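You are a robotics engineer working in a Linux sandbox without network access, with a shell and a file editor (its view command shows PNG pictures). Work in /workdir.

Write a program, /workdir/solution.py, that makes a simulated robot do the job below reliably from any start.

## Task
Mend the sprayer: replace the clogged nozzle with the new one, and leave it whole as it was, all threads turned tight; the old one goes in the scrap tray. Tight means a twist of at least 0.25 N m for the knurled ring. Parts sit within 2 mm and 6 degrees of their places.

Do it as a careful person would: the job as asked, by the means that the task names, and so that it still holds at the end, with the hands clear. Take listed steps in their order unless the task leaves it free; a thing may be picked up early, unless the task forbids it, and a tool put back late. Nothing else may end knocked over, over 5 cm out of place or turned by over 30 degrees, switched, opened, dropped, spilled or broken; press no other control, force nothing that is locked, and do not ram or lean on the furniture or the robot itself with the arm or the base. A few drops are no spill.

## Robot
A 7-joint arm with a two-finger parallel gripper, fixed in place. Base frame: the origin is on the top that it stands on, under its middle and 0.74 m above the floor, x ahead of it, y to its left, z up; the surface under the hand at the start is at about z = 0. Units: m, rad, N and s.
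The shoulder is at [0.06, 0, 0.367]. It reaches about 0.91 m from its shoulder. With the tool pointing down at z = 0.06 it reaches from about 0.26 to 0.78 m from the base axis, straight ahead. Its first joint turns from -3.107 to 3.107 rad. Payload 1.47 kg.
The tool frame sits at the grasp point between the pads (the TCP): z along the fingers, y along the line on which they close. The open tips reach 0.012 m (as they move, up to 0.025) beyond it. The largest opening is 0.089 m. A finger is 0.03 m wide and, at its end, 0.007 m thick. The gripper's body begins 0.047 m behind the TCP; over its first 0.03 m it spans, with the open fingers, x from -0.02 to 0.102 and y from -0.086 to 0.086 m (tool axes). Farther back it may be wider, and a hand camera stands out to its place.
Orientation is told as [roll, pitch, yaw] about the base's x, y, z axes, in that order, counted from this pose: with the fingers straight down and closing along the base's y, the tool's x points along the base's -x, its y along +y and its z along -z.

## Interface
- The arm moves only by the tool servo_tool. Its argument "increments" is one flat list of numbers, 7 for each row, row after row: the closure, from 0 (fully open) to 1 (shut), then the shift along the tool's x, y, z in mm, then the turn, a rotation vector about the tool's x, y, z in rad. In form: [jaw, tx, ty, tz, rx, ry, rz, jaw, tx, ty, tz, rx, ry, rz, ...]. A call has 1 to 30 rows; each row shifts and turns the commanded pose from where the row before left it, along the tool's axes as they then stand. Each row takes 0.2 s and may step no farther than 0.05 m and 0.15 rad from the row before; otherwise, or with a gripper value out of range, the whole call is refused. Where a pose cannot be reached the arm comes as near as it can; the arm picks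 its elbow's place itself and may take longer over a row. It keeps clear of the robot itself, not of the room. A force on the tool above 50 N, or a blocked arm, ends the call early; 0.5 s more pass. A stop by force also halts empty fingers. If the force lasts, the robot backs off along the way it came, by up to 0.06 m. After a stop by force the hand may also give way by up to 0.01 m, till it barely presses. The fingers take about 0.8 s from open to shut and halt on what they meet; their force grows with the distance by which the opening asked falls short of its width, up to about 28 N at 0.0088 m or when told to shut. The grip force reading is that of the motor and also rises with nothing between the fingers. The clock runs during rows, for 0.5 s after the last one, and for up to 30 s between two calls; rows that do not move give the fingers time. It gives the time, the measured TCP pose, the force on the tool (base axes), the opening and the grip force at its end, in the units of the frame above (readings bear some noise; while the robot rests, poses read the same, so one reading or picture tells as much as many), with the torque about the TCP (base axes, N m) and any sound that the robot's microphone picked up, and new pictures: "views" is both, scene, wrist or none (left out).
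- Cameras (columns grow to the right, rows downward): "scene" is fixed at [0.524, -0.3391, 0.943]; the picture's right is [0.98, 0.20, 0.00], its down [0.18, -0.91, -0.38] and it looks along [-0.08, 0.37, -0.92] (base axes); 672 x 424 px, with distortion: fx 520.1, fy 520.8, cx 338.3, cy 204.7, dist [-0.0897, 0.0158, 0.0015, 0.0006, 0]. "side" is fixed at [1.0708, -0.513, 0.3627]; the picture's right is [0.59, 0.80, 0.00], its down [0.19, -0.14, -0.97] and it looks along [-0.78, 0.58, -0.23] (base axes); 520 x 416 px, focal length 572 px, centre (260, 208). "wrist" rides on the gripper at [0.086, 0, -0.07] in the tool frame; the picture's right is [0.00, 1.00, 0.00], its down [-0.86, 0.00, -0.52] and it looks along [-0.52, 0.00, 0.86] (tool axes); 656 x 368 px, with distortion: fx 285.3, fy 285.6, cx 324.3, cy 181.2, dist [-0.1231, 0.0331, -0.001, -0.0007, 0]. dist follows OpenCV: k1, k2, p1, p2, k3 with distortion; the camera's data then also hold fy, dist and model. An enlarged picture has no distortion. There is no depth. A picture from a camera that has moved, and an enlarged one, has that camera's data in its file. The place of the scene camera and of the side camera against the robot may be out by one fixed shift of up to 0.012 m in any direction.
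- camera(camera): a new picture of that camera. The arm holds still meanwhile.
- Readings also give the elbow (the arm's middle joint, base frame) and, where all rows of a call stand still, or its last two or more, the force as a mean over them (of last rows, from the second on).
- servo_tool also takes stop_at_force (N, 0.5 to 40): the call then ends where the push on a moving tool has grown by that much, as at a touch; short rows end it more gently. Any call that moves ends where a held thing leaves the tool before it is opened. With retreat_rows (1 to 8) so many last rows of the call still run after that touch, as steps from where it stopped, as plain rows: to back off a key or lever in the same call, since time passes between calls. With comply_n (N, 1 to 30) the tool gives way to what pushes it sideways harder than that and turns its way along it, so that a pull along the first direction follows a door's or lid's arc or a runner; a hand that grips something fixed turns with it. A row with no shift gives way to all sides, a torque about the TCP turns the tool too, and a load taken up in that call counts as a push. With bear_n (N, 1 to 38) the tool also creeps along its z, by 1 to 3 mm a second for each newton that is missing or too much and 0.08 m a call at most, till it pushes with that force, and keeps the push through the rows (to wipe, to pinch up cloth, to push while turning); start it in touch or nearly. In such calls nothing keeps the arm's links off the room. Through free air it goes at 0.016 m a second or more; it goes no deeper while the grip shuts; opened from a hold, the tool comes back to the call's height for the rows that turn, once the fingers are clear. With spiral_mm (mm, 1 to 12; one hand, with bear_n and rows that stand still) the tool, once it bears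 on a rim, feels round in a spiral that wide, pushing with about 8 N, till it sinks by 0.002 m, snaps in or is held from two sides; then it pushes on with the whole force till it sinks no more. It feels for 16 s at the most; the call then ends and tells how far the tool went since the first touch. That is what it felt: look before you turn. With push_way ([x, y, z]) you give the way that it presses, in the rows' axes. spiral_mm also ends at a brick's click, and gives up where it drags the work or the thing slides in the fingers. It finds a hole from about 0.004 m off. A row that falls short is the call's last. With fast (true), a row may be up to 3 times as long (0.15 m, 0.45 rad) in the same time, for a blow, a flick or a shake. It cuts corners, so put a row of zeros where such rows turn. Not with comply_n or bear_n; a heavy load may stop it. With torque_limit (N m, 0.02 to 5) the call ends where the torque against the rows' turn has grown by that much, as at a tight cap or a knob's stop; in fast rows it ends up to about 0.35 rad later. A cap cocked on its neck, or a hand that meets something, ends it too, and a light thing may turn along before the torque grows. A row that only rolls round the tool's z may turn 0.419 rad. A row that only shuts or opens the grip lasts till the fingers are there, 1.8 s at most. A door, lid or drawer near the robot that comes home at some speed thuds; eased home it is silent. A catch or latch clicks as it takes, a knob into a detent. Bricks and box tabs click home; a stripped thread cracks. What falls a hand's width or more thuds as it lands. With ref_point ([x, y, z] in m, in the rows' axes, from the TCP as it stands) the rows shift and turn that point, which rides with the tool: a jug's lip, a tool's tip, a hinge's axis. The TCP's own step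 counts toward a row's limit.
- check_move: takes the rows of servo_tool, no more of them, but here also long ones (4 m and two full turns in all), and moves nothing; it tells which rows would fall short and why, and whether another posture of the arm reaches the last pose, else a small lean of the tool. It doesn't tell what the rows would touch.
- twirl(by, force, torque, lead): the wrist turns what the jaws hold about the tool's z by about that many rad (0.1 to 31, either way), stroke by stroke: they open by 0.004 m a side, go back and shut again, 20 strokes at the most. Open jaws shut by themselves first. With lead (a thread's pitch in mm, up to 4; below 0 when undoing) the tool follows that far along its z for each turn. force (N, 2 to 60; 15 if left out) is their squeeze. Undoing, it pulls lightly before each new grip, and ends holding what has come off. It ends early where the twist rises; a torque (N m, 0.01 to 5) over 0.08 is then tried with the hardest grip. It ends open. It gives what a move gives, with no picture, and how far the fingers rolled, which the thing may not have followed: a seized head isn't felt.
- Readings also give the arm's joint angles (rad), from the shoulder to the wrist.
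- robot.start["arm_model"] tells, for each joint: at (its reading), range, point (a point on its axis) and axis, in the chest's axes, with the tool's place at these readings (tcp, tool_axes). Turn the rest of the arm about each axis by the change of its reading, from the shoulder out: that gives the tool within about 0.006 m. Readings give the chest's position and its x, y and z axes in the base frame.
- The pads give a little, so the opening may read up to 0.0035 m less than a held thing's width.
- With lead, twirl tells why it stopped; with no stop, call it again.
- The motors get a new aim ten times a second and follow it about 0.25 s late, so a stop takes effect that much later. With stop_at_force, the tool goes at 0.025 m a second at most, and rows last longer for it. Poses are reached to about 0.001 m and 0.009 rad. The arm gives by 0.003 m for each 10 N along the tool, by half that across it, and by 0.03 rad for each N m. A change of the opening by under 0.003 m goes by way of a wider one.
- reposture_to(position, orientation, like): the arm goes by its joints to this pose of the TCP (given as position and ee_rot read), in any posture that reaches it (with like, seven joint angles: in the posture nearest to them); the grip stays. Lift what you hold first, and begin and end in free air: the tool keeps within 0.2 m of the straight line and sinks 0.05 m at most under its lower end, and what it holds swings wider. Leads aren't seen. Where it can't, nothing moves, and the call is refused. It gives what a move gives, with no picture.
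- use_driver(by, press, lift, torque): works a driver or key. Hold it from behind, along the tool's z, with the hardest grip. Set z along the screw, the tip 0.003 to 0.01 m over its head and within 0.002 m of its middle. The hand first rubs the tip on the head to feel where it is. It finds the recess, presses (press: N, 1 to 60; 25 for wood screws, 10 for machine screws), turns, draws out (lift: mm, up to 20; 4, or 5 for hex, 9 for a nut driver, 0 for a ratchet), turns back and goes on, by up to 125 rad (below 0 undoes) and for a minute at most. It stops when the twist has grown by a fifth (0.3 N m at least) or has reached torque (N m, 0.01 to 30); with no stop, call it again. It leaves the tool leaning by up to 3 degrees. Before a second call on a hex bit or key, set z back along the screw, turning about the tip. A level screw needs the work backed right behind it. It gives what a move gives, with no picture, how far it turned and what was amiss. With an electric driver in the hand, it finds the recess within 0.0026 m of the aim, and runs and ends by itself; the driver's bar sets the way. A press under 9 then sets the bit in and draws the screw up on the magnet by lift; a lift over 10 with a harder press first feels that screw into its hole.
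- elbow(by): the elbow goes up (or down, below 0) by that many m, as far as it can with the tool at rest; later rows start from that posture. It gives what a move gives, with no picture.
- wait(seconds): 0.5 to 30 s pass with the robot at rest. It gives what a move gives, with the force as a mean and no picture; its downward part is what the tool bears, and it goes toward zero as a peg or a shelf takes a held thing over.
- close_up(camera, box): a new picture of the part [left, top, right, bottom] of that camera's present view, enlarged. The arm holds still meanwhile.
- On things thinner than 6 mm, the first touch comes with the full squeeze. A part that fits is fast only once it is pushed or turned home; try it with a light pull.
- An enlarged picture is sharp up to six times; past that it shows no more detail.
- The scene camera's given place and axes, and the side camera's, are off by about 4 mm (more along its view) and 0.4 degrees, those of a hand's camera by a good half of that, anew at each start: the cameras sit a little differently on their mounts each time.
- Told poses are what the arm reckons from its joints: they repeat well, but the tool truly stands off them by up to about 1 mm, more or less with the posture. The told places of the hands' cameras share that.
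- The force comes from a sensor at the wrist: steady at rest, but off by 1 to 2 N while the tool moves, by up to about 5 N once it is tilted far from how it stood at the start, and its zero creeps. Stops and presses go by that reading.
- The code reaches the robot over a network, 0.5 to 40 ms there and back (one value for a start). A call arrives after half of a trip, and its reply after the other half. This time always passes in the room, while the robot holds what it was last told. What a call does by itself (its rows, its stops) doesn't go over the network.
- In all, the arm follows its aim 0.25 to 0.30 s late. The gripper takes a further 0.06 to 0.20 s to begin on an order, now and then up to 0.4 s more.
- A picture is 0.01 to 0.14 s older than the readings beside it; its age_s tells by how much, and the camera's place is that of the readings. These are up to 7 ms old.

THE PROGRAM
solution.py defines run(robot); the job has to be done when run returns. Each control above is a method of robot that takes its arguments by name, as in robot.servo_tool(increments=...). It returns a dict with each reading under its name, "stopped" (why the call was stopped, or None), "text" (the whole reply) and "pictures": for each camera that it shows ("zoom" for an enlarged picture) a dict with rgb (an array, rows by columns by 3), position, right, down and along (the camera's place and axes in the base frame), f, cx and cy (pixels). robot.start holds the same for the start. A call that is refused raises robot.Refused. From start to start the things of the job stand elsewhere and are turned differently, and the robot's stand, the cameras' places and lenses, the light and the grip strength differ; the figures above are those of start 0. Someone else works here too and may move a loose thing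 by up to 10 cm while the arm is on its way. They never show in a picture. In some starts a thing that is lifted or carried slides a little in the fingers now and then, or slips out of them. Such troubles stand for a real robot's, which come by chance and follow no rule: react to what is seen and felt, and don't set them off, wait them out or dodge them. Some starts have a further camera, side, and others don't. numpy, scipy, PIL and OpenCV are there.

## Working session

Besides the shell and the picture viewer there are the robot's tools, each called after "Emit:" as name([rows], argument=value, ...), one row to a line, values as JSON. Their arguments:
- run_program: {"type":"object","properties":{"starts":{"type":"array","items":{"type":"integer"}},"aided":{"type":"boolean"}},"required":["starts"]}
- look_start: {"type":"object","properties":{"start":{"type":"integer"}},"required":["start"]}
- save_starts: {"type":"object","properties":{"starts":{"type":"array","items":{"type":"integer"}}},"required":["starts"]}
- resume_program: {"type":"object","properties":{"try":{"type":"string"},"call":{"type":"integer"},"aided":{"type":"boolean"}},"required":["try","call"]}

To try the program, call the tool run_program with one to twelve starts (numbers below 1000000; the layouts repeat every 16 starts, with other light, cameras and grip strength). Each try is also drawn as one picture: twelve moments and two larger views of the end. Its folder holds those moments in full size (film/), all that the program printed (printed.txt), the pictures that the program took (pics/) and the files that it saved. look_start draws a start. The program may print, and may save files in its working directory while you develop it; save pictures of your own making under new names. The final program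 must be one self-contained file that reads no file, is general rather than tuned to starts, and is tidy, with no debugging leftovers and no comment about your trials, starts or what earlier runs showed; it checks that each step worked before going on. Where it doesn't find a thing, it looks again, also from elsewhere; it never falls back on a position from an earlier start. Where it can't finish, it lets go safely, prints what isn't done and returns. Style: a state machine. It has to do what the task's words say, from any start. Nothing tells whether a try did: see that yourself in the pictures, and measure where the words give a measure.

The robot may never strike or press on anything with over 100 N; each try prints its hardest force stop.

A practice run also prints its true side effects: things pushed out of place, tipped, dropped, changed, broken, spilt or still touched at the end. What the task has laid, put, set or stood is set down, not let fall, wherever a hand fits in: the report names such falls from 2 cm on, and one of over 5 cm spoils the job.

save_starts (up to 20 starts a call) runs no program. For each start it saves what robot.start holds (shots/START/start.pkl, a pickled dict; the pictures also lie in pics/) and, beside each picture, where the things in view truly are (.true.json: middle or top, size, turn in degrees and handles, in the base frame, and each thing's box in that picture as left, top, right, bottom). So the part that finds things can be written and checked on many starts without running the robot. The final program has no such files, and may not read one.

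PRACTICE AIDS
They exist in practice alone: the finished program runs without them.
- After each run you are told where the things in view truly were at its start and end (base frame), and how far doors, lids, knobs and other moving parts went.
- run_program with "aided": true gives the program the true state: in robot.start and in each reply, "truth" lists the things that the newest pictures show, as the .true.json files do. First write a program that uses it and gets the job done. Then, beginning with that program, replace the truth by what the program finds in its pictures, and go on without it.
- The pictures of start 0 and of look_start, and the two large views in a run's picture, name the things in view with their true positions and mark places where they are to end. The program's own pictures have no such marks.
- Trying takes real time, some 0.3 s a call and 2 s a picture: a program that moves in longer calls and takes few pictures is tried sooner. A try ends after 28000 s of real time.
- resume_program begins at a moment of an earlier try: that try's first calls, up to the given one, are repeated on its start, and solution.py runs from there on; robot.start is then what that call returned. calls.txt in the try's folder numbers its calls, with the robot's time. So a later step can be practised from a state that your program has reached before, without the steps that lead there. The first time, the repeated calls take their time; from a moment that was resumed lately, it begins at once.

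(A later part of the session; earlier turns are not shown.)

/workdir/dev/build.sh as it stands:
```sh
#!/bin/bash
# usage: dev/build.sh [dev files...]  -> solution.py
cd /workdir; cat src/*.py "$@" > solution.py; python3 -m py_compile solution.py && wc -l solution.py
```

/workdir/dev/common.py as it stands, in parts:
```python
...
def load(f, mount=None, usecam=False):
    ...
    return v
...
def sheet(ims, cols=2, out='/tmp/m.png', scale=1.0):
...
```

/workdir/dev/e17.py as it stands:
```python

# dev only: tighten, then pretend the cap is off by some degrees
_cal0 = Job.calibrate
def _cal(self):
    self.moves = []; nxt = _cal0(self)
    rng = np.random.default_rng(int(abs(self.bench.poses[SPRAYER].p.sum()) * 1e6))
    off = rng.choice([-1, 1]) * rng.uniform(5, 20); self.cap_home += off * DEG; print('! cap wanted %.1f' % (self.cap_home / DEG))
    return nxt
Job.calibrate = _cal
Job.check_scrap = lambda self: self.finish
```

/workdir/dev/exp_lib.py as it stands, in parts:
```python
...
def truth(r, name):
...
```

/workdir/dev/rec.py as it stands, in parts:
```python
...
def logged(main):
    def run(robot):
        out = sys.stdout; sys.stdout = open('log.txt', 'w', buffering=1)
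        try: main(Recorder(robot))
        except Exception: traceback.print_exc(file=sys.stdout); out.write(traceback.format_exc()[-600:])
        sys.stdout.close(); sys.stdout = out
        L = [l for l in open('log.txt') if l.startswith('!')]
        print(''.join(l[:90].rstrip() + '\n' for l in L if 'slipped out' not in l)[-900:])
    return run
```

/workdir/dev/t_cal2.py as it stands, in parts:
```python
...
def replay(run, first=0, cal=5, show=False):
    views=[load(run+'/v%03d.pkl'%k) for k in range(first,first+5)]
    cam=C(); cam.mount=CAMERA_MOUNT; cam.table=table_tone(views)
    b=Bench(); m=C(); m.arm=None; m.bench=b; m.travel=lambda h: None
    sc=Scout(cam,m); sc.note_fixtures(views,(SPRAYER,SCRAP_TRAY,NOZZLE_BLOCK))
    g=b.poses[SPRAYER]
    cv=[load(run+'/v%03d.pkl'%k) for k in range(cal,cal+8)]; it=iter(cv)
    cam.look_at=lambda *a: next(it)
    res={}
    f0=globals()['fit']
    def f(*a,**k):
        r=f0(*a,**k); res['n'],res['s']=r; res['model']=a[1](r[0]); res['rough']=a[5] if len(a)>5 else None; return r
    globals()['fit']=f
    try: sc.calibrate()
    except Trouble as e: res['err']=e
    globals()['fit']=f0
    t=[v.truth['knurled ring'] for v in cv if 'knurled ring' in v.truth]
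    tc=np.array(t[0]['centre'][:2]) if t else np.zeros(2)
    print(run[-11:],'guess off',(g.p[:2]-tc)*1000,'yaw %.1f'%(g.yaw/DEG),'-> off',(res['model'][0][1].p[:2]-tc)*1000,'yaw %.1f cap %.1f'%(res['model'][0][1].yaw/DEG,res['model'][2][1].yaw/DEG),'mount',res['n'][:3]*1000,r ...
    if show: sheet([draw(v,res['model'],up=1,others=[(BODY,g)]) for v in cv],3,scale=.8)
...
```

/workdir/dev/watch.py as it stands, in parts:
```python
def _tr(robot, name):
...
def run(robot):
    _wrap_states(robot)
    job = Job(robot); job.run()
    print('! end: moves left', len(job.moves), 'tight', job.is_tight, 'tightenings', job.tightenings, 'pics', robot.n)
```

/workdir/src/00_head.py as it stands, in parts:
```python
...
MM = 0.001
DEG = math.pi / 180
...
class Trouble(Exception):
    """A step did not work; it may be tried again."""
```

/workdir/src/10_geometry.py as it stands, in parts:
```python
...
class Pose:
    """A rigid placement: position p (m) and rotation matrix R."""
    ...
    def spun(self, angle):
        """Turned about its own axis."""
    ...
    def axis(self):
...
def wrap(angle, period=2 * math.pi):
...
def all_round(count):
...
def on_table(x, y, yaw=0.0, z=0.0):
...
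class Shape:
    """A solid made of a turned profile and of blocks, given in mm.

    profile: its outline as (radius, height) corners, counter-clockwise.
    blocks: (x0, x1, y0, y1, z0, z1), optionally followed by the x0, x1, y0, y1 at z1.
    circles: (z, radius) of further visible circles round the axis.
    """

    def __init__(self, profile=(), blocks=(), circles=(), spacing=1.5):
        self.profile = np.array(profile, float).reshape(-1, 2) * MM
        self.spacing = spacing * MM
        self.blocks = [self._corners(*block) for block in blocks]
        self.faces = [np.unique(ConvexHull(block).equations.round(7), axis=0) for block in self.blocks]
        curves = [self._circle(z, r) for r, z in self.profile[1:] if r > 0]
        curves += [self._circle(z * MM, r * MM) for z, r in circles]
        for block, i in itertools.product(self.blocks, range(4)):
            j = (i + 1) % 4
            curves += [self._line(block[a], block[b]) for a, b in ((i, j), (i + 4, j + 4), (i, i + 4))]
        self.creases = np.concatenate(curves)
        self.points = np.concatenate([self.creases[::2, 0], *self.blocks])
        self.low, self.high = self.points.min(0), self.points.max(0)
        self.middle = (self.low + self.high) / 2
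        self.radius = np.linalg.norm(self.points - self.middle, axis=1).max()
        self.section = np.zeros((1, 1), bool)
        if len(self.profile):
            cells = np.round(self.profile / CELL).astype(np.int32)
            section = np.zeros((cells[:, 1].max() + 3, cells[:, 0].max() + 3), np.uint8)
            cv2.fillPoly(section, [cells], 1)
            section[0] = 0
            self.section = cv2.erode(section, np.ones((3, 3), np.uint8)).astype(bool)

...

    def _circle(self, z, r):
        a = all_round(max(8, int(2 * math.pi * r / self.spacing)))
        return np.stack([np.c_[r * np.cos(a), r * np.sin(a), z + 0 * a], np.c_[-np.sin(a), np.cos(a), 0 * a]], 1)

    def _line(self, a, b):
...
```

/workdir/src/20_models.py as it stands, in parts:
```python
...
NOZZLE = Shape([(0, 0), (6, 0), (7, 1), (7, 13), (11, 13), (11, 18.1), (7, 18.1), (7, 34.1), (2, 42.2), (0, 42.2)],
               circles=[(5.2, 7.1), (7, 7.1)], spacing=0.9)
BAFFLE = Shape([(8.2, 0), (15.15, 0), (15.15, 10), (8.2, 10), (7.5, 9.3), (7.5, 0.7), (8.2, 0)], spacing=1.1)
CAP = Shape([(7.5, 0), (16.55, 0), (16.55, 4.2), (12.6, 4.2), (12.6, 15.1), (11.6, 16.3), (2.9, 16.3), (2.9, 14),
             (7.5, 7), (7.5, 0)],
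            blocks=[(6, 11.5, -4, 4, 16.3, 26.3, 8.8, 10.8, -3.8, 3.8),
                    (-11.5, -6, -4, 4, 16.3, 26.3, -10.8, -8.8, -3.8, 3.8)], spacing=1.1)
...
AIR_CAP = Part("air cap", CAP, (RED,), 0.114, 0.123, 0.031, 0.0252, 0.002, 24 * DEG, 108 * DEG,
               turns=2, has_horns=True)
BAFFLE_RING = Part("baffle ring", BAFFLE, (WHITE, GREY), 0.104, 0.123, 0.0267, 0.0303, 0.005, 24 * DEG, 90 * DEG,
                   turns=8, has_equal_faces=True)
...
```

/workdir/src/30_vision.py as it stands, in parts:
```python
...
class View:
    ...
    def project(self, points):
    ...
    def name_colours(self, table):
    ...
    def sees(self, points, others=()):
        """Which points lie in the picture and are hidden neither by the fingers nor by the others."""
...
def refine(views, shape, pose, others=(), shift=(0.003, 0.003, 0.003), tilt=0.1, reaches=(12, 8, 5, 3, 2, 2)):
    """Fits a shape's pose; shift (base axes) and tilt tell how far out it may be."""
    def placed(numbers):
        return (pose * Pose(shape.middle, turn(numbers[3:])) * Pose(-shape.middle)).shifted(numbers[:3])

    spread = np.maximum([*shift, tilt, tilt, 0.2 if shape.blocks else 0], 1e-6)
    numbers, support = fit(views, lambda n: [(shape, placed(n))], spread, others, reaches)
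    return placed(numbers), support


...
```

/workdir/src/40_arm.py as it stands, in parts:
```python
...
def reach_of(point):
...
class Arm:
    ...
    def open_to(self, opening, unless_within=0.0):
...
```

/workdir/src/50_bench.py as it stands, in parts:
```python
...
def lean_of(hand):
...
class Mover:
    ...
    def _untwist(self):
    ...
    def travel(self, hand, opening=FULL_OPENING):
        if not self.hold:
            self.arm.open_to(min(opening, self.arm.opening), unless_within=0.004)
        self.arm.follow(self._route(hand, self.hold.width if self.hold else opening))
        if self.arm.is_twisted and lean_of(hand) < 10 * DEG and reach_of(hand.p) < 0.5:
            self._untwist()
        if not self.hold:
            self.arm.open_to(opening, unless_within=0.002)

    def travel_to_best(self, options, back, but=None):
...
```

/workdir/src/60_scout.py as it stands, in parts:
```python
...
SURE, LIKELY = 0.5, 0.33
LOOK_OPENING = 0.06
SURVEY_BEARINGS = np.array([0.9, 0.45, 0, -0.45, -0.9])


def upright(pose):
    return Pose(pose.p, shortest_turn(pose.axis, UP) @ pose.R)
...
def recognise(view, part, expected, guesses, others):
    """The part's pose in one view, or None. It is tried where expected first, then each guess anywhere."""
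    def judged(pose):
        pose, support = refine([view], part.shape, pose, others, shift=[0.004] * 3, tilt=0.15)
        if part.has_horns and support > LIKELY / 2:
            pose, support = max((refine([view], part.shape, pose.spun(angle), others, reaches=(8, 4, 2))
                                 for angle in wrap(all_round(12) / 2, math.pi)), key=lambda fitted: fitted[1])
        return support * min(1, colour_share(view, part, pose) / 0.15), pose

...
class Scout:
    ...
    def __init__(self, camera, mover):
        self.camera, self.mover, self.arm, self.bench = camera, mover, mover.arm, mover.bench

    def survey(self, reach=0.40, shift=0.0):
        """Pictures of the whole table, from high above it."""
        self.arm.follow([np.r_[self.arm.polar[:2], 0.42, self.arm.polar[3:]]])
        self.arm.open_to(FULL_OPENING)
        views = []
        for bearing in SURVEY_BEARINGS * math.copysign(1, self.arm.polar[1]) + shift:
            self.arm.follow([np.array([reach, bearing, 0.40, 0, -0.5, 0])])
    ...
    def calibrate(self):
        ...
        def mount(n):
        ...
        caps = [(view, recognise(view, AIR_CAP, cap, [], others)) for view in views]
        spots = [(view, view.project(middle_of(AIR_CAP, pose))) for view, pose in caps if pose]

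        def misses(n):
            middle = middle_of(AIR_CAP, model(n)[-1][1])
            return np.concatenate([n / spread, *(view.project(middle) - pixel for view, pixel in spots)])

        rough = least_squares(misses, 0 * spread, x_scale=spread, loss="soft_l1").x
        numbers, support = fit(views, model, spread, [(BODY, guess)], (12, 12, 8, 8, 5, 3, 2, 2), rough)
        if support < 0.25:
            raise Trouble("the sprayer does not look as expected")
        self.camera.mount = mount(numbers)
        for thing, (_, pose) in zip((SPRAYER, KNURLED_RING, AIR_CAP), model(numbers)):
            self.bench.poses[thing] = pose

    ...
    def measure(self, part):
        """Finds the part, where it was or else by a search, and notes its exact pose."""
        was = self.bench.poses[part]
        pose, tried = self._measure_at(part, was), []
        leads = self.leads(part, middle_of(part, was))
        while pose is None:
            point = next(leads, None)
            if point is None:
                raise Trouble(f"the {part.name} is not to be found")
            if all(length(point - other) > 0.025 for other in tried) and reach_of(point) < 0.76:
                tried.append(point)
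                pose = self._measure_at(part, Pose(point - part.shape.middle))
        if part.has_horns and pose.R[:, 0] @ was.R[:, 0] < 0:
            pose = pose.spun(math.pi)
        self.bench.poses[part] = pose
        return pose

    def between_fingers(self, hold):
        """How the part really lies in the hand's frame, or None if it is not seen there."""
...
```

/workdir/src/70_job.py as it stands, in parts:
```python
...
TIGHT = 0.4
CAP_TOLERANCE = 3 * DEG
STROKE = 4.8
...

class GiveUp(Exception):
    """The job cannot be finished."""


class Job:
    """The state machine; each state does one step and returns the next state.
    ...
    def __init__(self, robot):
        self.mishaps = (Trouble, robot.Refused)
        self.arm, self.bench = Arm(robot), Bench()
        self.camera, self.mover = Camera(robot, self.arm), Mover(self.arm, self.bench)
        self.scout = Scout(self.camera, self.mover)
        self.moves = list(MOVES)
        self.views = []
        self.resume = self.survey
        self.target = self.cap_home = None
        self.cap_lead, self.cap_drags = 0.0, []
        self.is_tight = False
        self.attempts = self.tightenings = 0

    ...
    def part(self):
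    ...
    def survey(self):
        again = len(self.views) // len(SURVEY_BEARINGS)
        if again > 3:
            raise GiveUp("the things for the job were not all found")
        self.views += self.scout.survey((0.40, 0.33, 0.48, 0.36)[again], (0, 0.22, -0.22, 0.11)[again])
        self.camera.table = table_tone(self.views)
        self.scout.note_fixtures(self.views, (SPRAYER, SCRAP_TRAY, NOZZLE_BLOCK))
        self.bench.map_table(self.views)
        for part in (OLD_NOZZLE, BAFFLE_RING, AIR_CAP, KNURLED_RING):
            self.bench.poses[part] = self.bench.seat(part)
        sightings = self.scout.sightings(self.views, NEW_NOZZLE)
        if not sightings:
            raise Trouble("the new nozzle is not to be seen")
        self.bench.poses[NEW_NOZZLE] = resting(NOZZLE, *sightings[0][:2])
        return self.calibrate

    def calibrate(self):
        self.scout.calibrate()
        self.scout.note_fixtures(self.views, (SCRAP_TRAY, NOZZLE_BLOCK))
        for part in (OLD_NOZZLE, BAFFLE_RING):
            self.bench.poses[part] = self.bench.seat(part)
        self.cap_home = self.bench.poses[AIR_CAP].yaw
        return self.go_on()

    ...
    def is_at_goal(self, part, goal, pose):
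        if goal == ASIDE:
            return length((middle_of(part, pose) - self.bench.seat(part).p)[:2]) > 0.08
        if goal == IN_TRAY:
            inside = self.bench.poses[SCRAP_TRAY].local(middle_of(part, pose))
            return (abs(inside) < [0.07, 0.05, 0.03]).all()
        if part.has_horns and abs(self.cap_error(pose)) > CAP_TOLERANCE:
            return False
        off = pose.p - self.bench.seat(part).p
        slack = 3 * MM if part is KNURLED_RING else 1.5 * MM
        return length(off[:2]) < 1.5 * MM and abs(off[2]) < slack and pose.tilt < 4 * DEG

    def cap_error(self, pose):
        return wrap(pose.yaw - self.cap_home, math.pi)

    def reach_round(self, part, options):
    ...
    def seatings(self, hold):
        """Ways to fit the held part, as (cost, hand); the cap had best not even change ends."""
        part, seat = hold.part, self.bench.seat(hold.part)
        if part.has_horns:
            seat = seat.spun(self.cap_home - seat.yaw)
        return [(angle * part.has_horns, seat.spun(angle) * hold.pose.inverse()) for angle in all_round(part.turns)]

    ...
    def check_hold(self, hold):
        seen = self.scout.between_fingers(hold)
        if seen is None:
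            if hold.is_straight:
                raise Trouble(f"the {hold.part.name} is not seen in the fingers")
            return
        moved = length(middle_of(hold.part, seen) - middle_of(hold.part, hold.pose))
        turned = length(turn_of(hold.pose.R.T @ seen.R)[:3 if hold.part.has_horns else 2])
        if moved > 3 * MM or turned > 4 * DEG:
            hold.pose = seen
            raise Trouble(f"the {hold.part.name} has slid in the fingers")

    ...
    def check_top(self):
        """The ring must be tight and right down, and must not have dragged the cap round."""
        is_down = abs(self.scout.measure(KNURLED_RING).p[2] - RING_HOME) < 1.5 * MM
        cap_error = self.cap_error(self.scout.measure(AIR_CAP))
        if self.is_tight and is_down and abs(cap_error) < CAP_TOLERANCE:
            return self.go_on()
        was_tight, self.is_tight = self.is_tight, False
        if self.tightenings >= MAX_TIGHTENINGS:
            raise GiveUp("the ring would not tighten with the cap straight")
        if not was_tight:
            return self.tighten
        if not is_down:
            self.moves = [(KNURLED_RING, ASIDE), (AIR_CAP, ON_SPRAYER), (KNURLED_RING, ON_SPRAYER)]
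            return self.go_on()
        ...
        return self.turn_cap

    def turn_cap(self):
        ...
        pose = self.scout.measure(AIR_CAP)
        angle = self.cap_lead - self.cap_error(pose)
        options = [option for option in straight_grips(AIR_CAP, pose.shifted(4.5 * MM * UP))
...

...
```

```bash
cd /workdir; sed -i 's/; it=iter(cv)$/; it=iter(cv); [v.name_colours(cam.table) for v in cv]/' dev/t_cal2.py; python3 dev/t_cal2.py runs/032_start62 2>&1 | tail -3; (python3 dev/t_cal2.py runs/018_* runs/019_* runs/024_* > /tmp/a.txt 2>&1 & python3 dev/t_cal2.py runs/027_* runs/03[012]_* > /tmp/b.txt 2>&1; wait); cat /tmp/a.txt /tmp/b.txt | sed 's/  */ /g; s/guess off//; s/mount//' | cut -c1-150
```

```text
032_start62 guess off [-4.17  6.65] yaw -0.2 -> off [-0.46  0.01] yaw 0.3 cap 0.3 mount [ 2.55 -0.69 -3.53] [0.1  0.34 0.17] sup 0.60 rough-fine 1.7 
/018_start1  [-1.8 1.5] yaw 180.0 -> off [ 0.8 -0.25] yaw -179.8 cap -179.8  [-0.69 -0.65 -1.05] [ 0.02 0.01 -0. ] sup 0.55 rough-fine 0.5 
018_start11  [-0.8 0.82] yaw 2.2 -> off [-0.29 -0.13] yaw 0.3 cap 0.1  [-0.73 2.47 1.71] [-0.06 0.14 0.06] sup 0.64 rough-fine 2.8 
018_start13  [2.09 0.12] yaw 179.9 -> off [ 0.35 -0.35] yaw 179.8 cap -179.8  [-0.11 -0.02 2.38] [-0.42 -0.08 -0.02] sup 0.64 rough-fine 3.3 
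/018_start3  [-0.85 2.04] yaw 0.2 -> off [ 0.11 -0.31] yaw 0.1 cap -0.0  [-0.67 -0.33 -2.16] [-0.14 -0.06 -0.03] sup 0.47 rough-fine 2.6 
/018_start5  [-4.25 1.89] yaw 0.1 -> off [ 0.2 -0.18] yaw 0.1 cap 0.1  [-0.25 -1.76 2.69] [ 0.05 -0.02 -0.02] sup 0.52 rough-fine 0.4 
/018_start9  [1.37 6.32] yaw -0.1 -> off [ 1.01 -0.29] yaw 0.1 cap 0.0  [1.77 0.96 3.42] [-0.22 0.23 0.12] sup 0.59 rough-fine 1.0 
019_start12  [0.42 1.55] yaw -179.3 -> off [-0.07 -0.29] yaw -179.8 cap 179.8  [-1.63 2.01 -3.85] [ 0.06 -0.1 -0.05] sup 0.65 rough-fine 0.4 
019_start14  [-1.46 1.97] yaw 0.1 -> off [-0.14 0.08] yaw 0.1 cap -0.2  [-2.12 -1.72 -1.82] [-0.36 0.11 0.12] sup 0.64 rough-fine 2.6 
019_start16  [-2.34 -0.41] yaw 179.6 -> off [0.3 0.03] yaw -179.8 cap -179.8  [ 1.03 -2.46 1.15] [-0.29 -0.26 -0.18] sup 0.58 rough-fine 2.4 
019_start20  [-1.18 0.37] yaw 0.0 -> off [-0.49 -1.09] yaw -0.1 cap -0.2  [-0.15 -0.44 1.04] [-0.15 -0.06 -0.05] sup 0.65 rough-fine 0.7 
019_start26  [0.4 1.13] yaw 179.7 -> off [ 0. -0.02] yaw -180.0 cap -180.0  [-2.31 -0.52 -1.96] [-0.37 0.28 0.2 ] sup 0.61 rough-fine 3.5 
/019_start6  [ 0.64 -1.23] yaw -178.2 -> off [0.02 0.14] yaw 179.9 cap -180.0  [-1.25 0.41 -1.5 ] [-0.29 -0.18 -0.12] sup 0.60 rough-fine 1.5 
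/019_start7  [-4.05 5.07] yaw -179.9 -> off [ 0.15 -0.25] yaw 180.0 cap 179.9  [ 0.72 -0.51 -2.69] [-0. 0.16 0.07] sup 0.64 rough-fine 1.1 
/019_start8  [-0.9 3.63] yaw 134.8 -> off [0.11 0.22] yaw 135.0 cap 134.7  [-1.01 -0.67 0.04] [-0.02 0.02 0.03] sup 0.43 rough-fine 1.1 
024_start32  [-2.47 3.03] yaw 0.1 -> off [-0.12 -0.05] yaw 0.2 cap 0.5  [ 0.48 -1.58 -4.12] [-0.24 -0.19 -0.12] sup 0.44 rough-fine 3.4 
024_start34  [-3.13 1.05] yaw 180.0 -> off [ 0.19 -0.54] yaw -180.0 cap -179.8  [ 1. -4.05 -0.23] [-0.31 -0.08 -0.04] sup 0.67 rough-fine 1.1 
024_start35  [-2.05 5.91] yaw -0.1 -> off [0. 0.07] yaw 0.2 cap -0.2  [1.45 0.73 1.87] [-0.05 0.12 0.05] sup 0.69 rough-fine 0.3 
024_start38  [-4.08 2.05] yaw -179.8 -> off [-0.11 -0.28] yaw 180.0 cap -179.9  [ 0.83 -1.7 -2.4 ] [-0.01 -0.11 -0.09] sup 0.41 rough-fine 1.7 
024_start39  [-4.48 2.25] yaw 179.3 -> off [-0.52 -1.22] yaw -179.8 cap -179.8  [ 1.2 -2.81 -5.89] [-0.1 -0.01 0. ] sup 0.44 rough-fine 3.3 
024_start44  [-0.11 2.16] yaw 0.0 -> off [ 0.3 -0.64] yaw 0.1 cap -0.0  [ 0.56 -0.84 0.01] [-0.18 -0.11 -0.06] sup 0.48 rough-fine 2.5 
027_start33  [-2.31 3.56] yaw 1.2 -> off [-0.09 -0.24] yaw -0.3 cap -0.5  [-0.33 0.45 0.39] [-0.04 0.17 0.08] sup 0.65 rough-fine 1.0 
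027_start35  [-1.95 5.8 ] yaw 179.9 -> off [-0.03 0.04] yaw -179.7 cap -180.0  [1.56 0.76 1.9 ] [-0.08 0.11 0.03] sup 0.65 rough-fine 0.4 
027_start37  [0.83 3.06] yaw 0.2 -> off [-0.33 0.06] yaw 0.3 cap 0.2  [-2.4 0.44 -2.11] [-0.26 0.15 0.12] sup 0.59 rough-fine 2.1 
027_start40  [6.8 1.53] yaw -45.1 -> off [0.25 0.22] yaw -44.6 cap -45.1  [ 2.24 0.56 -3.14] [-0.55 0.28 0.14] sup 0.61 rough-fine 3.4 
027_start41  [-0.51 0.27] yaw -179.9 -> off [0.67 0.22] yaw -179.8 cap -179.2  [ 0.59 -1.46 2.27] [-0.25 -0.22 -0.13] sup 0.64 rough-fine 1.8 
027_start43  [-2.85 -2.49] yaw -179.9 -> off [0.5 0.31] yaw -179.6 cap 180.0  [-0.42 -1.02 4.29] [-0.13 -0.1 -0.05] sup 0.71 rough-fine 0.1 
027_start45  [-2.25 0.72] yaw 178.5 -> off [-0.45 0.12] yaw 179.8 cap 180.0  [-0.94 -0.32 -4.27] [-0.18 -0.09 -0.01] sup 0.53 rough-fine 1.4 
027_start47  [0.26 1.04] yaw -0.2 -> off [0.31 0.34] yaw -0.2 cap -0.3  [ 0.18 0.17 -4.12] [-0.2 0.06 0.03] sup 0.66 rough-fine 3.5 
030_start48  [-2.26 0.49] yaw 177.1 -> off [ 0.03 -0.42] yaw 180.0 cap 179.2  [-0.1 -1.35 -2. ] [-0.09 0.05 0.07] sup 0.62 rough-fine 0.5 
030_start51  [-3.04 2.65] yaw 0.6 -> off [ 0.05 -0.16] yaw 0.5 cap -0.2  [-0.88 -1.98 0.06] [-0.16 0.09 0.08] sup 0.63 rough-fine 1.7 
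031_start49  [-3.19 2.63] yaw -0.2 -> off [-0.39 -0.88] yaw -0.2 cap -0.3  [ 0.45 -1.04 -7.22] [-0.05 -0.07 -0.06] sup 0.55 rough-fine 2.5 
031_start50  [ 1.17 -0.76] yaw -0.6 -> off [1.19 0.28] yaw -0.2 cap 0.2  [-2.91 -0.8 0.73] [-0.31 -0.03 0.04] sup 0.61 rough-fine 2.0 
031_start52  [-1.28 5.03] yaw -0.1 -> off [ 0.02 -0.28] yaw 0.1 cap -0.3  [-0.11 -0.6 -1.65] [-0.13 0.3 0.17] sup 0.63 rough-fine 1.7 
031_start53  [0.67 3.64] yaw 0.0 -> off [ 0. -0.4] yaw 0.0 cap 0.0  [-1.97 0.36 -1.34] [-0.31 0.15 0.1 ] sup 0.60 rough-fine 0.7 
031_start56  [-2.76 3.17] yaw 138.0 -> off [-0.49 0.26] yaw 135.2 cap 135.3  [-0.74 -3.48 -3.06] [-0.28 0.24 0.12] sup 0.49 rough-fine 3.2 
031_start59  [0.64 0.07] yaw -0.2 -> off [-0.17 0.06] yaw 0.1 cap -0.0  [ 0.91 0.13 -4.48] [-0.35 -0.21 -0.15] sup 0.59 rough-fine 5.4 
032_start54  [-0.64 2.26] yaw 179.7 -> off [ 0.35 -0.36] yaw 179.8 cap -179.9  [-1.72 -1.33 1.52] [-0.26 -0.03 0.03] sup 0.61 rough-fine 1.7 
032_start55  [-2.52 2.49] yaw -179.9 -> off [0.26 0.16] yaw -180.0 cap 179.9  [-1.37 -0.79 -3.55] [0.07 0.04 0.05] sup 0.52 rough-fine 3.2 
032_start57  [3.4 1.53] yaw -179.6 -> off [ 0.38 -0.16] yaw -179.4 cap 179.8  [1.15 0.52 0.9 ] [-0.51 0.2 0.1 ] sup 0.58 rough-fine 1.2 
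032_start58  [-2.91 2.3 ] yaw 0.1 -> off [-0.07 -0.37] yaw 0.4 cap 0.4  [ 0.27 0.02 -2.92] [0.05 0.04 0.02] sup 0.39 rough-fine 1.9 
032_start60  [-4.15 1.03] yaw -179.0 -> off [ 0.1 -0.76] yaw -179.3 cap -179.7  [-0.24 -0.84 0.06] [0.25 0.04 0.06] sup 0.68 rough-fine 0.4 
032_start61  [-0.8 4.55] yaw -179.8 -> off [-0.12 -0.48] yaw -179.4 cap -179.8  [2.45 0.74 4. ] [0. 0.06 0.08] sup 0.52 rough-fine 0.3 
032_start62  [-4.17 6.65] yaw -0.2 -> off [-0.46 0.01] yaw 0.3 cap 0.3  [ 2.55 -0.69 -3.53] [0.1 0.34 0.17] sup 0.60 rough-fine 1.7 
032_start63  [0.67 0.74] yaw -176.0 -> off [-0.26 0.03] yaw -179.9 cap 179.9  [ 0.24 0.48 -2.93] [-0.26 0.13 -0. ] sup 0.62 rough-fine 2.2 
```

```bash
cd /workdir; cat > /tmp/t5.py <<'E'
exec(open('/workdir/dev/common.py').read())
ims=[]
for run in ('030_start48','030_start51','032_start60','019_start8'):
    p,R,table = pickle.load(open('runs/%s/mount.pkl'%run,'rb'))
    fs=[f for f in sorted(glob.glob('runs/%s/v*.pkl'%run)) if pickle.load(open(f,'rb'))['tag']=='look baffle ring']
    for f in (fs[0],fs[3]):
        v=load(f,Pose(p,R)); v.name_colours(table); t=v.truth['baffle ring']
        pose=on_table(*t['centre'][:2],t['yaw']*DEG,t['centre'][2]-.005)
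        pose,s=refine([v],BAFFLE,pose,tilt=0,shift=(.002,.002,.0005))
        g=(np.mgrid[-200:200,-200:200].transpose(2,1,0)+0.0)*1e-4
        P=pose(np.dstack([g,0*g[...,0]+.010]))
        im=cv2.remap(v.rgb,v.project(P).astype(np.float32),None,cv2.INTER_CUBIC).clip(0,255).astype(np.uint8)
        r=np.linalg.norm(g,axis=2); gray=im.mean(2); ring=(r>.0095)&(r<.014)
        m=(ring&(gray<0.5*(np.median(gray[ring])+np.percentile(gray[ring],1)))).astype(np.uint8)
        n,_,st,c=cv2.connectedComponentsWithStats(m); c=(c[1:]-200)/10
        print(run,t['yaw'],'sup %.2f'%s,n-1,'r %.2f'%np.linalg.norm(c,axis=1).mean(),'hole r %.2f'%np.sqrt(st[1:,4].mean()/np.pi/100),'phase',np.sort(wrap(np.arctan2(c[:,1],c[:,0])/DEG-10,45)+10).round())
        ims.append(im)
sheet(ims,4,scale=.7)
E
python3 /tmp/t5.py
```

```text
030_start48 19.0 sup 0.70 9 r 11.85 hole r 1.13 phase [-1. -1. -1. -1. -0. -0.  0.  0.  9.]
030_start48 -19.0 sup 0.80 8 r 12.14 hole r 0.98 phase [-1. -1. -0. -0. -0. -0. -0. -0.]
030_start51 17.0 sup 0.67 9 r 11.85 hole r 1.19 phase [-0. -0.  0.  0.  1.  1.  1.  1. 23.]
030_start51 39.0 sup 0.80 8 r 12.15 hole r 0.94 phase [-1. -0. -0. -0. -0.  0.  0.  0.]
032_start60 12.0 sup 0.69 9 r 11.86 hole r 1.26 phase [-0. -0.  0.  0.  1.  1.  1.  1. 27.]
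032_start60 1.0 sup 0.81 8 r 12.17 hole r 0.99 phase [-0. -0.  0.  0.  0.  0.  0.  0.]
019_start8 -24.0 sup 0.70 9 r 11.84 hole r 1.14 phase [-10.  -1.  -1.  -0.  -0.   0.   1.   1.   1.]
019_start8 8.0 sup 0.81 8 r 12.14 hole r 0.99 phase [-1. -1. -1. -1. -0. -0. -0. -0.]
```

View /tmp/m.png

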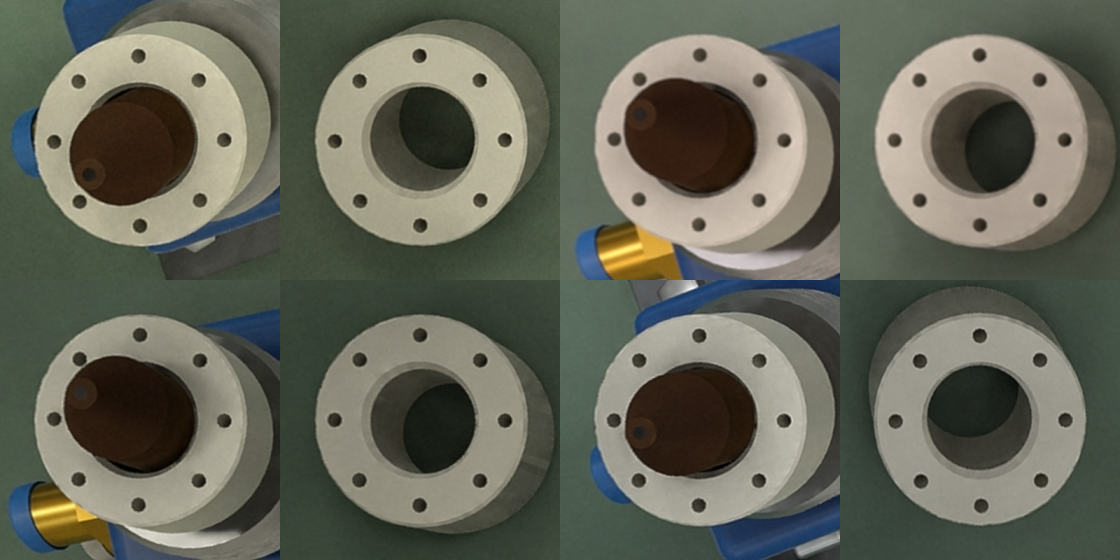

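```bash
cd /workdir; cp -r src keep/src_032; python3 - <<'E'
def edit(f, *pairs):
    s=open(f).read()
    for a,b in pairs:
        assert s.count(a)==1, (f,a,s.count(a))
        s=s.replace(a,b)
    open(f,'w').write(s)

edit('src/00_head.py', ('''    """A step did not work; it may be tried again."""
''','''    """A step did not work; it may be tried again."""


class GiveUp(Exception):
    """The job cannot be finished."""
'''))
edit('src/10_geometry.py',
('''    circles: (z, radius) of further visible circles round the axis.
''','''    circles: (z, radius) of further visible circles round the axis.
    holes: (x, y, z, radius) of small holes in its level faces.
'''),
("circles=(), spacing=1.5):\n","circles=(), holes=(), spacing=1.5):\n        self.is_round = not (blocks or holes)\n"),
('''        curves += [self._circle(z * MM, r * MM) for z, r in circles]
''','''        curves += [self._circle(z * MM, r * MM) for z, r in circles]
        curves += [self._circle(z * MM, r * MM, x * MM, y * MM) for x, y, z, r in holes]
'''),
('''    def _circle(self, z, r):
        a = all_round(max(8, int(2 * math.pi * r / self.spacing)))
        return np.stack([np.c_[r * np.cos(a), r * np.sin(a), z + 0 * a], np.c_[-np.sin(a), np.cos(a), 0 * a]], 1)
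''','''    def _circle(self, z, r, x=0.0, y=0.0):
        a = all_round(max(8, int(2 * math.pi * r / self.spacing)))
        outward, along = np.c_[np.cos(a), np.sin(a), 0 * a], np.c_[-np.sin(a), np.cos(a), 0 * a]
        return np.stack([r * outward + [x, y, z], along], 1)
'''))
edit('src/20_models.py',
('''(7.5, 0.7), (8.2, 0)], spacing=1.1)
''','''(7.5, 0.7), (8.2, 0)],
               holes=[(12.15 * math.cos(a), 12.15 * math.sin(a), z, 1) for a in all_round(8) for z in (0, 10)],
               spacing=1.1)
'''))
edit('src/30_vision.py', ("0.2 if shape.blocks else 0]","0 if shape.is_round else 0.2]"))
edit('src/50_bench.py',
('''        if self.arm.is_twisted and lean_of(hand) < 10 * DEG and reach_of(hand.p) < 0.5:
            self._untwist()
        if not self.hold:
            self.arm.open_to(opening, unless_within=0.002)
''','''        if not self.hold:
            if self.arm.is_twisted and lean_of(hand) < 10 * DEG and reach_of(hand.p) < 0.5:
                self._untwist()
            self.arm.open_to(opening, unless_within=0.002)
'''))
edit('src/60_scout.py',
('''SURVEY_BEARINGS = np.array([0.9, 0.45, 0, -0.45, -0.9])
''','''SURVEY_BEARINGS = np.array([0.9, 0.45, 0, -0.45, -0.9])
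# Each survey is made from elsewhere than the last: (reach, shift of the bearings).
SURVEYS = [(0.40, 0), (0.33, 0.22), (0.48, -0.22), (0.36, 0.11)]
'''),
('''        if part.has_horns and support > LIKELY / 2:
            pose, support = max((refine([view], part.shape, pose.spun(angle), others, reaches=(8, 4, 2))
                                 for angle in wrap(all_round(12) / 2, math.pi)), key=lambda fitted: fitted[1])
''','''        if not part.shape.is_round and support > LIKELY / 2:
            pose, support = max((refine([view], part.shape, pose.spun(angle), others, reaches=(8, 4, 2))
                                 for angle in wrap(all_round(12)) / part.turns), key=lambda fitted: fitted[1])
'''),
('''mover.arm, mover.bench

    def survey(self, reach=0.40, shift=0.0):
        """Pictures of the whole table, from high above it."""
''','''mover.arm, mover.bench
        self.surveys = itertools.cycle(SURVEYS)
        self.vain_searches = 0

    def survey(self):
        """Pictures of the whole table, from high above it."""
        reach, shift = next(self.surveys)
'''),
("(12, 12, 8, 8, 5, 3, 2, 2), rough)","(16, 12, 12, 8, 8, 5, 3, 2, 2), rough)"),
('''            if point is None:
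                raise Trouble(f"the {part.name} is not to be found")
''','''            if point is None:
                self.vain_searches += 1
                raise (Trouble if self.vain_searches < len(SURVEYS) else GiveUp)(f"the {part.name} is not to be found")
'''),
('''        self.bench.poses[part] = pose
        return pose

    def between''','''        self.bench.poses[part], self.vain_searches = pose, 0
        return pose

    def between'''))
edit('src/70_job.py',
('''class GiveUp(Exception):
    """The job cannot be finished."""


''',''),
("CAP_TOLERANCE = 3 * DEG","SPIN_TOLERANCE = 3 * DEG"),
("self.target = self.cap_home = None","self.target = self.home_yaw = None"),
('''        again = len(self.views) // len(SURVEY_BEARINGS)
        if again > 3:
            raise GiveUp("the things for the job were not all found")
        self.views += self.scout.survey((0.40, 0.33, 0.48, 0.36)[again], (0, 0.22, -0.22, 0.11)[again])
''','''        if len(self.views) >= len(SURVEYS) * len(SURVEY_BEARINGS):
            raise GiveUp("the things for the job were not all found")
        self.views += self.scout.survey()
'''),
("self.cap_home = self.bench.poses[AIR_CAP].yaw","self.home_yaw = self.bench.poses[AIR_CAP].yaw"),
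('''        if part.has_horns and abs(self.cap_error(pose)) > CAP_TOLERANCE:
''','''        if abs(self.spin_error(part, pose)) > SPIN_TOLERANCE:
'''),
('''    def cap_error(self, pose):
        return wrap(pose.yaw - self.cap_home, math.pi)
''','''    def spin_error(self, part, pose):
        """The cap's horns, and the baffle's holes with them, belong in the line in which the horns stood."""
        return 0.0 if part.shape.is_round else wrap(pose.yaw - self.home_yaw, 2 * math.pi / part.turns)
'''),
('''        if part.has_horns:
            seat = seat.spun(self.cap_home - seat.yaw)
''','''        seat = seat.spun(self.home_yaw - seat.yaw)
'''),
("[:3 if hold.part.has_horns else 2]","[:2 if hold.part.shape.is_round else 3]"),
("cap_error = self.cap_error(self.scout.measure(AIR_CAP))","cap_error = self.spin_error(AIR_CAP, self.scout.measure(AIR_CAP))"),
("abs(cap_error) < CAP_TOLERANCE","abs(cap_error) < SPIN_TOLERANCE"),
("angle = self.cap_lead - self.cap_error(pose)","angle = self.cap_lead - self.spin_error(AIR_CAP, pose)"),
)
E
sed -i 's/cap_home/home_yaw/g' dev/e17.py; grep -n "cap_home\|CAP_TOL\|has_horns" src/*; awk 'length>120{print FILENAME": "FNR": "length}' src/*.py
cat > dev/t_baffle.py <<'E'
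exec(open('/workdir/dev/common.py').read())
for run in sys.argv[1:]:
    if not os.path.exists(run+'/mount.pkl'): continue
    p,R,table = pickle.load(open(run+'/mount.pkl','rb')); out=[]
    for f in sorted(glob.glob(run+'/v*.pkl'))[13:130]:
        k=pickle.load(open(f,'rb'))
        if 'baffle' not in k['tag'] or k['tag'].split()[0] not in('look','grip','carry') or k['pic'].get('dist') is not None: continue
        v=load(f,Pose(p,R)); v.name_colours(table); t=v.truth.get('baffle ring')
        if not t or t['tilt']>3: continue
        for off in (0,20):
            pose=on_table(*t['centre'][:2],(t['yaw']+off)*DEG,t['centre'][2]-.005)
            if not v.sees(pose([[0,0,.01]])).all(): continue
            others=[(NOZZLE,Pose([*t['centre'][:2],.086]))] if abs(t['centre'][2]-.109)<.003 else []
            q=recognise(v,BAFFLE_RING,pose,[],others)
            out.append((k['tag'][0], None if q is None else wrap(q.yaw/DEG-t['yaw'],45), q and refine([v],BAFFLE,q,others,reaches=(2,))[1], q and q.tilt/DEG))
    ok=[o for o in out if o[1] is not None]
    print(run[-11:],len(out),'none',len(out)-len(ok),' '.join('%s: err %.1f sup %.2f tilt %.1f'%(c,max(abs(o[1]) for o in ok if o[0]==c),min(o[2] for o in ok if o[0]==c),max(o[3] for o in ok if o[0]==c)) for c in 'lgc' if any(o[0]==c for o in ok)))
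E
(python3 dev/t_baffle.py runs/018_* runs/019_* > /tmp/a.txt 2>&1 & python3 dev/t_baffle.py runs/024_* runs/03[02]_* > /tmp/b.txt 2>&1; wait); cat /tmp/a.txt /tmp/b.txt | cut -c1-150
```

```text
src/20_models.py:82:    has_horns: bool = False
src/20_models.py:88:               turns=2, has_horns=True)
src/60_scout.py:25:    spins = all_round(4) / 2 if part.has_horns else [0]
src/60_scout.py:183:        if part.has_horns and pose.R[:, 0] @ was.R[:, 0] < 0:
src/70_job.py:193:        return [(angle * part.has_horns, seat.spun(angle) * hold.pose.inverse()) for angle in all_round(part.turns)]
/018_start1 24 none 0 l: err 0.3 sup 0.79 tilt 0.9 g: err 0.1 sup 0.72 tilt 0.7 c: err 0.4 sup 0.63 tilt 1.0
018_start11 34 none 0 l: err 0.5 sup 0.82 tilt 1.0 g: err 0.3 sup 0.72 tilt 0.5 c: err 0.6 sup 0.66 tilt 0.7
018_start13 24 none 0 l: err 0.5 sup 0.78 tilt 0.8 g: err 0.4 sup 0.74 tilt 0.7 c: err 0.4 sup 0.62 tilt 0.5
/018_start3 24 none 0 l: err 0.5 sup 0.77 tilt 0.9 g: err 0.3 sup 0.73 tilt 0.7 c: err 0.2 sup 0.69 tilt 0.9
/018_start5 24 none 0 l: err 0.5 sup 0.79 tilt 0.6 g: err 0.2 sup 0.74 tilt 1.2 c: err 0.5 sup 0.70 tilt 0.4
/018_start9 24 none 0 l: err 0.8 sup 0.81 tilt 0.9 g: err 0.4 sup 0.72 tilt 0.5 c: err 0.6 sup 0.63 tilt 1.2
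019_start12 24 none 0 l: err 0.4 sup 0.79 tilt 0.6 g: err 0.4 sup 0.75 tilt 0.8 c: err 0.5 sup 0.63 tilt 0.4
019_start14 24 none 0 l: err 0.7 sup 0.80 tilt 1.0 g: err 0.7 sup 0.72 tilt 0.1 c: err 0.7 sup 0.70 tilt 0.7
019_start16 24 none 0 l: err 0.6 sup 0.79 tilt 0.9 g: err 0.5 sup 0.74 tilt 0.6 c: err 0.4 sup 0.63 tilt 1.0
019_start20 24 none 0 l: err 0.3 sup 0.81 tilt 0.8 g: err 0.3 sup 0.75 tilt 1.1 c: err 0.3 sup 0.62 tilt 0.6
019_start26 24 none 0 l: err 0.6 sup 0.77 tilt 1.0 g: err 0.6 sup 0.72 tilt 0.4 c: err 0.6 sup 0.68 tilt 0.8
/019_start6 24 none 0 l: err 0.6 sup 0.76 tilt 0.8 g: err 0.6 sup 0.75 tilt 0.6 c: err 0.5 sup 0.67 tilt 1.1
/019_start7 24 none 0 l: err 0.7 sup 0.80 tilt 0.8 g: err 0.4 sup 0.74 tilt 0.4 c: err 0.6 sup 0.66 tilt 0.7
/019_start8 24 none 0 l: err 0.5 sup 0.81 tilt 0.9 g: err 0.4 sup 0.75 tilt 0.1 c: err 0.5 sup 0.69 tilt 0.8
024_start32 30 none 0 l: err 1.3 sup 0.71 tilt 1.2 g: err 0.4 sup 0.70 tilt 1.2 c: err 0.4 sup 0.69 tilt 0.8
024_start34 24 none 0 l: err 0.6 sup 0.81 tilt 0.7 g: err 0.5 sup 0.72 tilt 0.5 c: err 0.5 sup 0.64 tilt 0.2
024_start35 24 none 0 l: err 0.4 sup 0.80 tilt 0.7 g: err 0.1 sup 0.74 tilt 0.2 c: err 0.4 sup 0.73 tilt 0.6
024_start38 24 none 0 l: err 0.6 sup 0.80 tilt 0.9 g: err 0.6 sup 0.72 tilt 0.5 c: err 0.4 sup 0.65 tilt 0.6
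024_start39 30 none 0 l: err 0.9 sup 0.72 tilt 1.1 g: err 0.6 sup 0.70 tilt 0.9 c: err 0.3 sup 0.66 tilt 1.6
024_start44 24 none 0 l: err 0.9 sup 0.74 tilt 0.9 g: err 0.5 sup 0.73 tilt 0.6 c: err 0.2 sup 0.61 tilt 0.8
030_start48 24 none 0 l: err 0.8 sup 0.77 tilt 0.7 g: err 0.6 sup 0.76 tilt 0.9 c: err 0.5 sup 0.66 tilt 0.7
030_start51 24 none 0 l: err 0.5 sup 0.75 tilt 1.0 g: err 0.3 sup 0.73 tilt 0.3 c: err 0.6 sup 0.69 tilt 1.0
032_start54 24 none 0 l: err 0.6 sup 0.74 tilt 0.8 g: err 0.9 sup 0.73 tilt 1.0 c: err 0.6 sup 0.64 tilt 1.5
032_start55 28 none 0 l: err 0.3 sup 0.79 tilt 0.8 g: err 0.2 sup 0.76 tilt 0.5 c: err 0.1 sup 0.72 tilt 0.6
032_start57 0 none 0 
032_start58 6 none 0 l: err 0.6 sup 0.78 tilt 0.7 g: err 0.5 sup 0.71 tilt 0.3
032_start60 24 none 0 l: err 0.6 sup 0.81 tilt 0.9 g: err 0.6 sup 0.75 tilt 0.1 c: err 0.3 sup 0.68 tilt 1.0
032_start61 30 none 0 l: err 0.6 sup 0.79 tilt 0.8 g: err 0.5 sup 0.76 tilt 0.7 c: err 0.3 sup 0.66 tilt 0.4
032_start63 6 none 0 l: err 0.3 sup 0.73 tilt 0.8 g: err 0.1 sup 0.72 tilt 0.8
```

```bash
cd /workdir; python3 - <<'E'
f='src/60_scout.py'; s=open(f).read()
a='''                raise (Trouble if self.vain_searches < len(SURVEYS) else GiveUp)(f"the {part.name} is not to be found")
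'''
b='''                if self.vain_searches < len(SURVEYS):
                    raise Trouble(f"the {part.name} was not found")
                raise GiveUp(f"the {part.name} is nowhere to be found")
'''
assert a in s
open(f,'w').write(s.replace(a,b))
f='dev/watch.py'; s=open(f).read()
s=s.replace("""'pics', robot.n)""","""'pics', robot.n, 'baffle', _tr(robot, 'baffle ring'))""")
open(f,'w').write(s)
f='dev/rec.py'; s=open(f).read()
s=s.replace("""l[:90].rstrip() + '\\n' for l in L if 'slipped out' not in l""","""l[:120].rstrip() + '\\n' for l in L if 'untwist' not in l""")
open(f,'w').write(s)
E
dev/build.sh dev/rec.py dev/watch.py
```

```text
1726 solution.py
```

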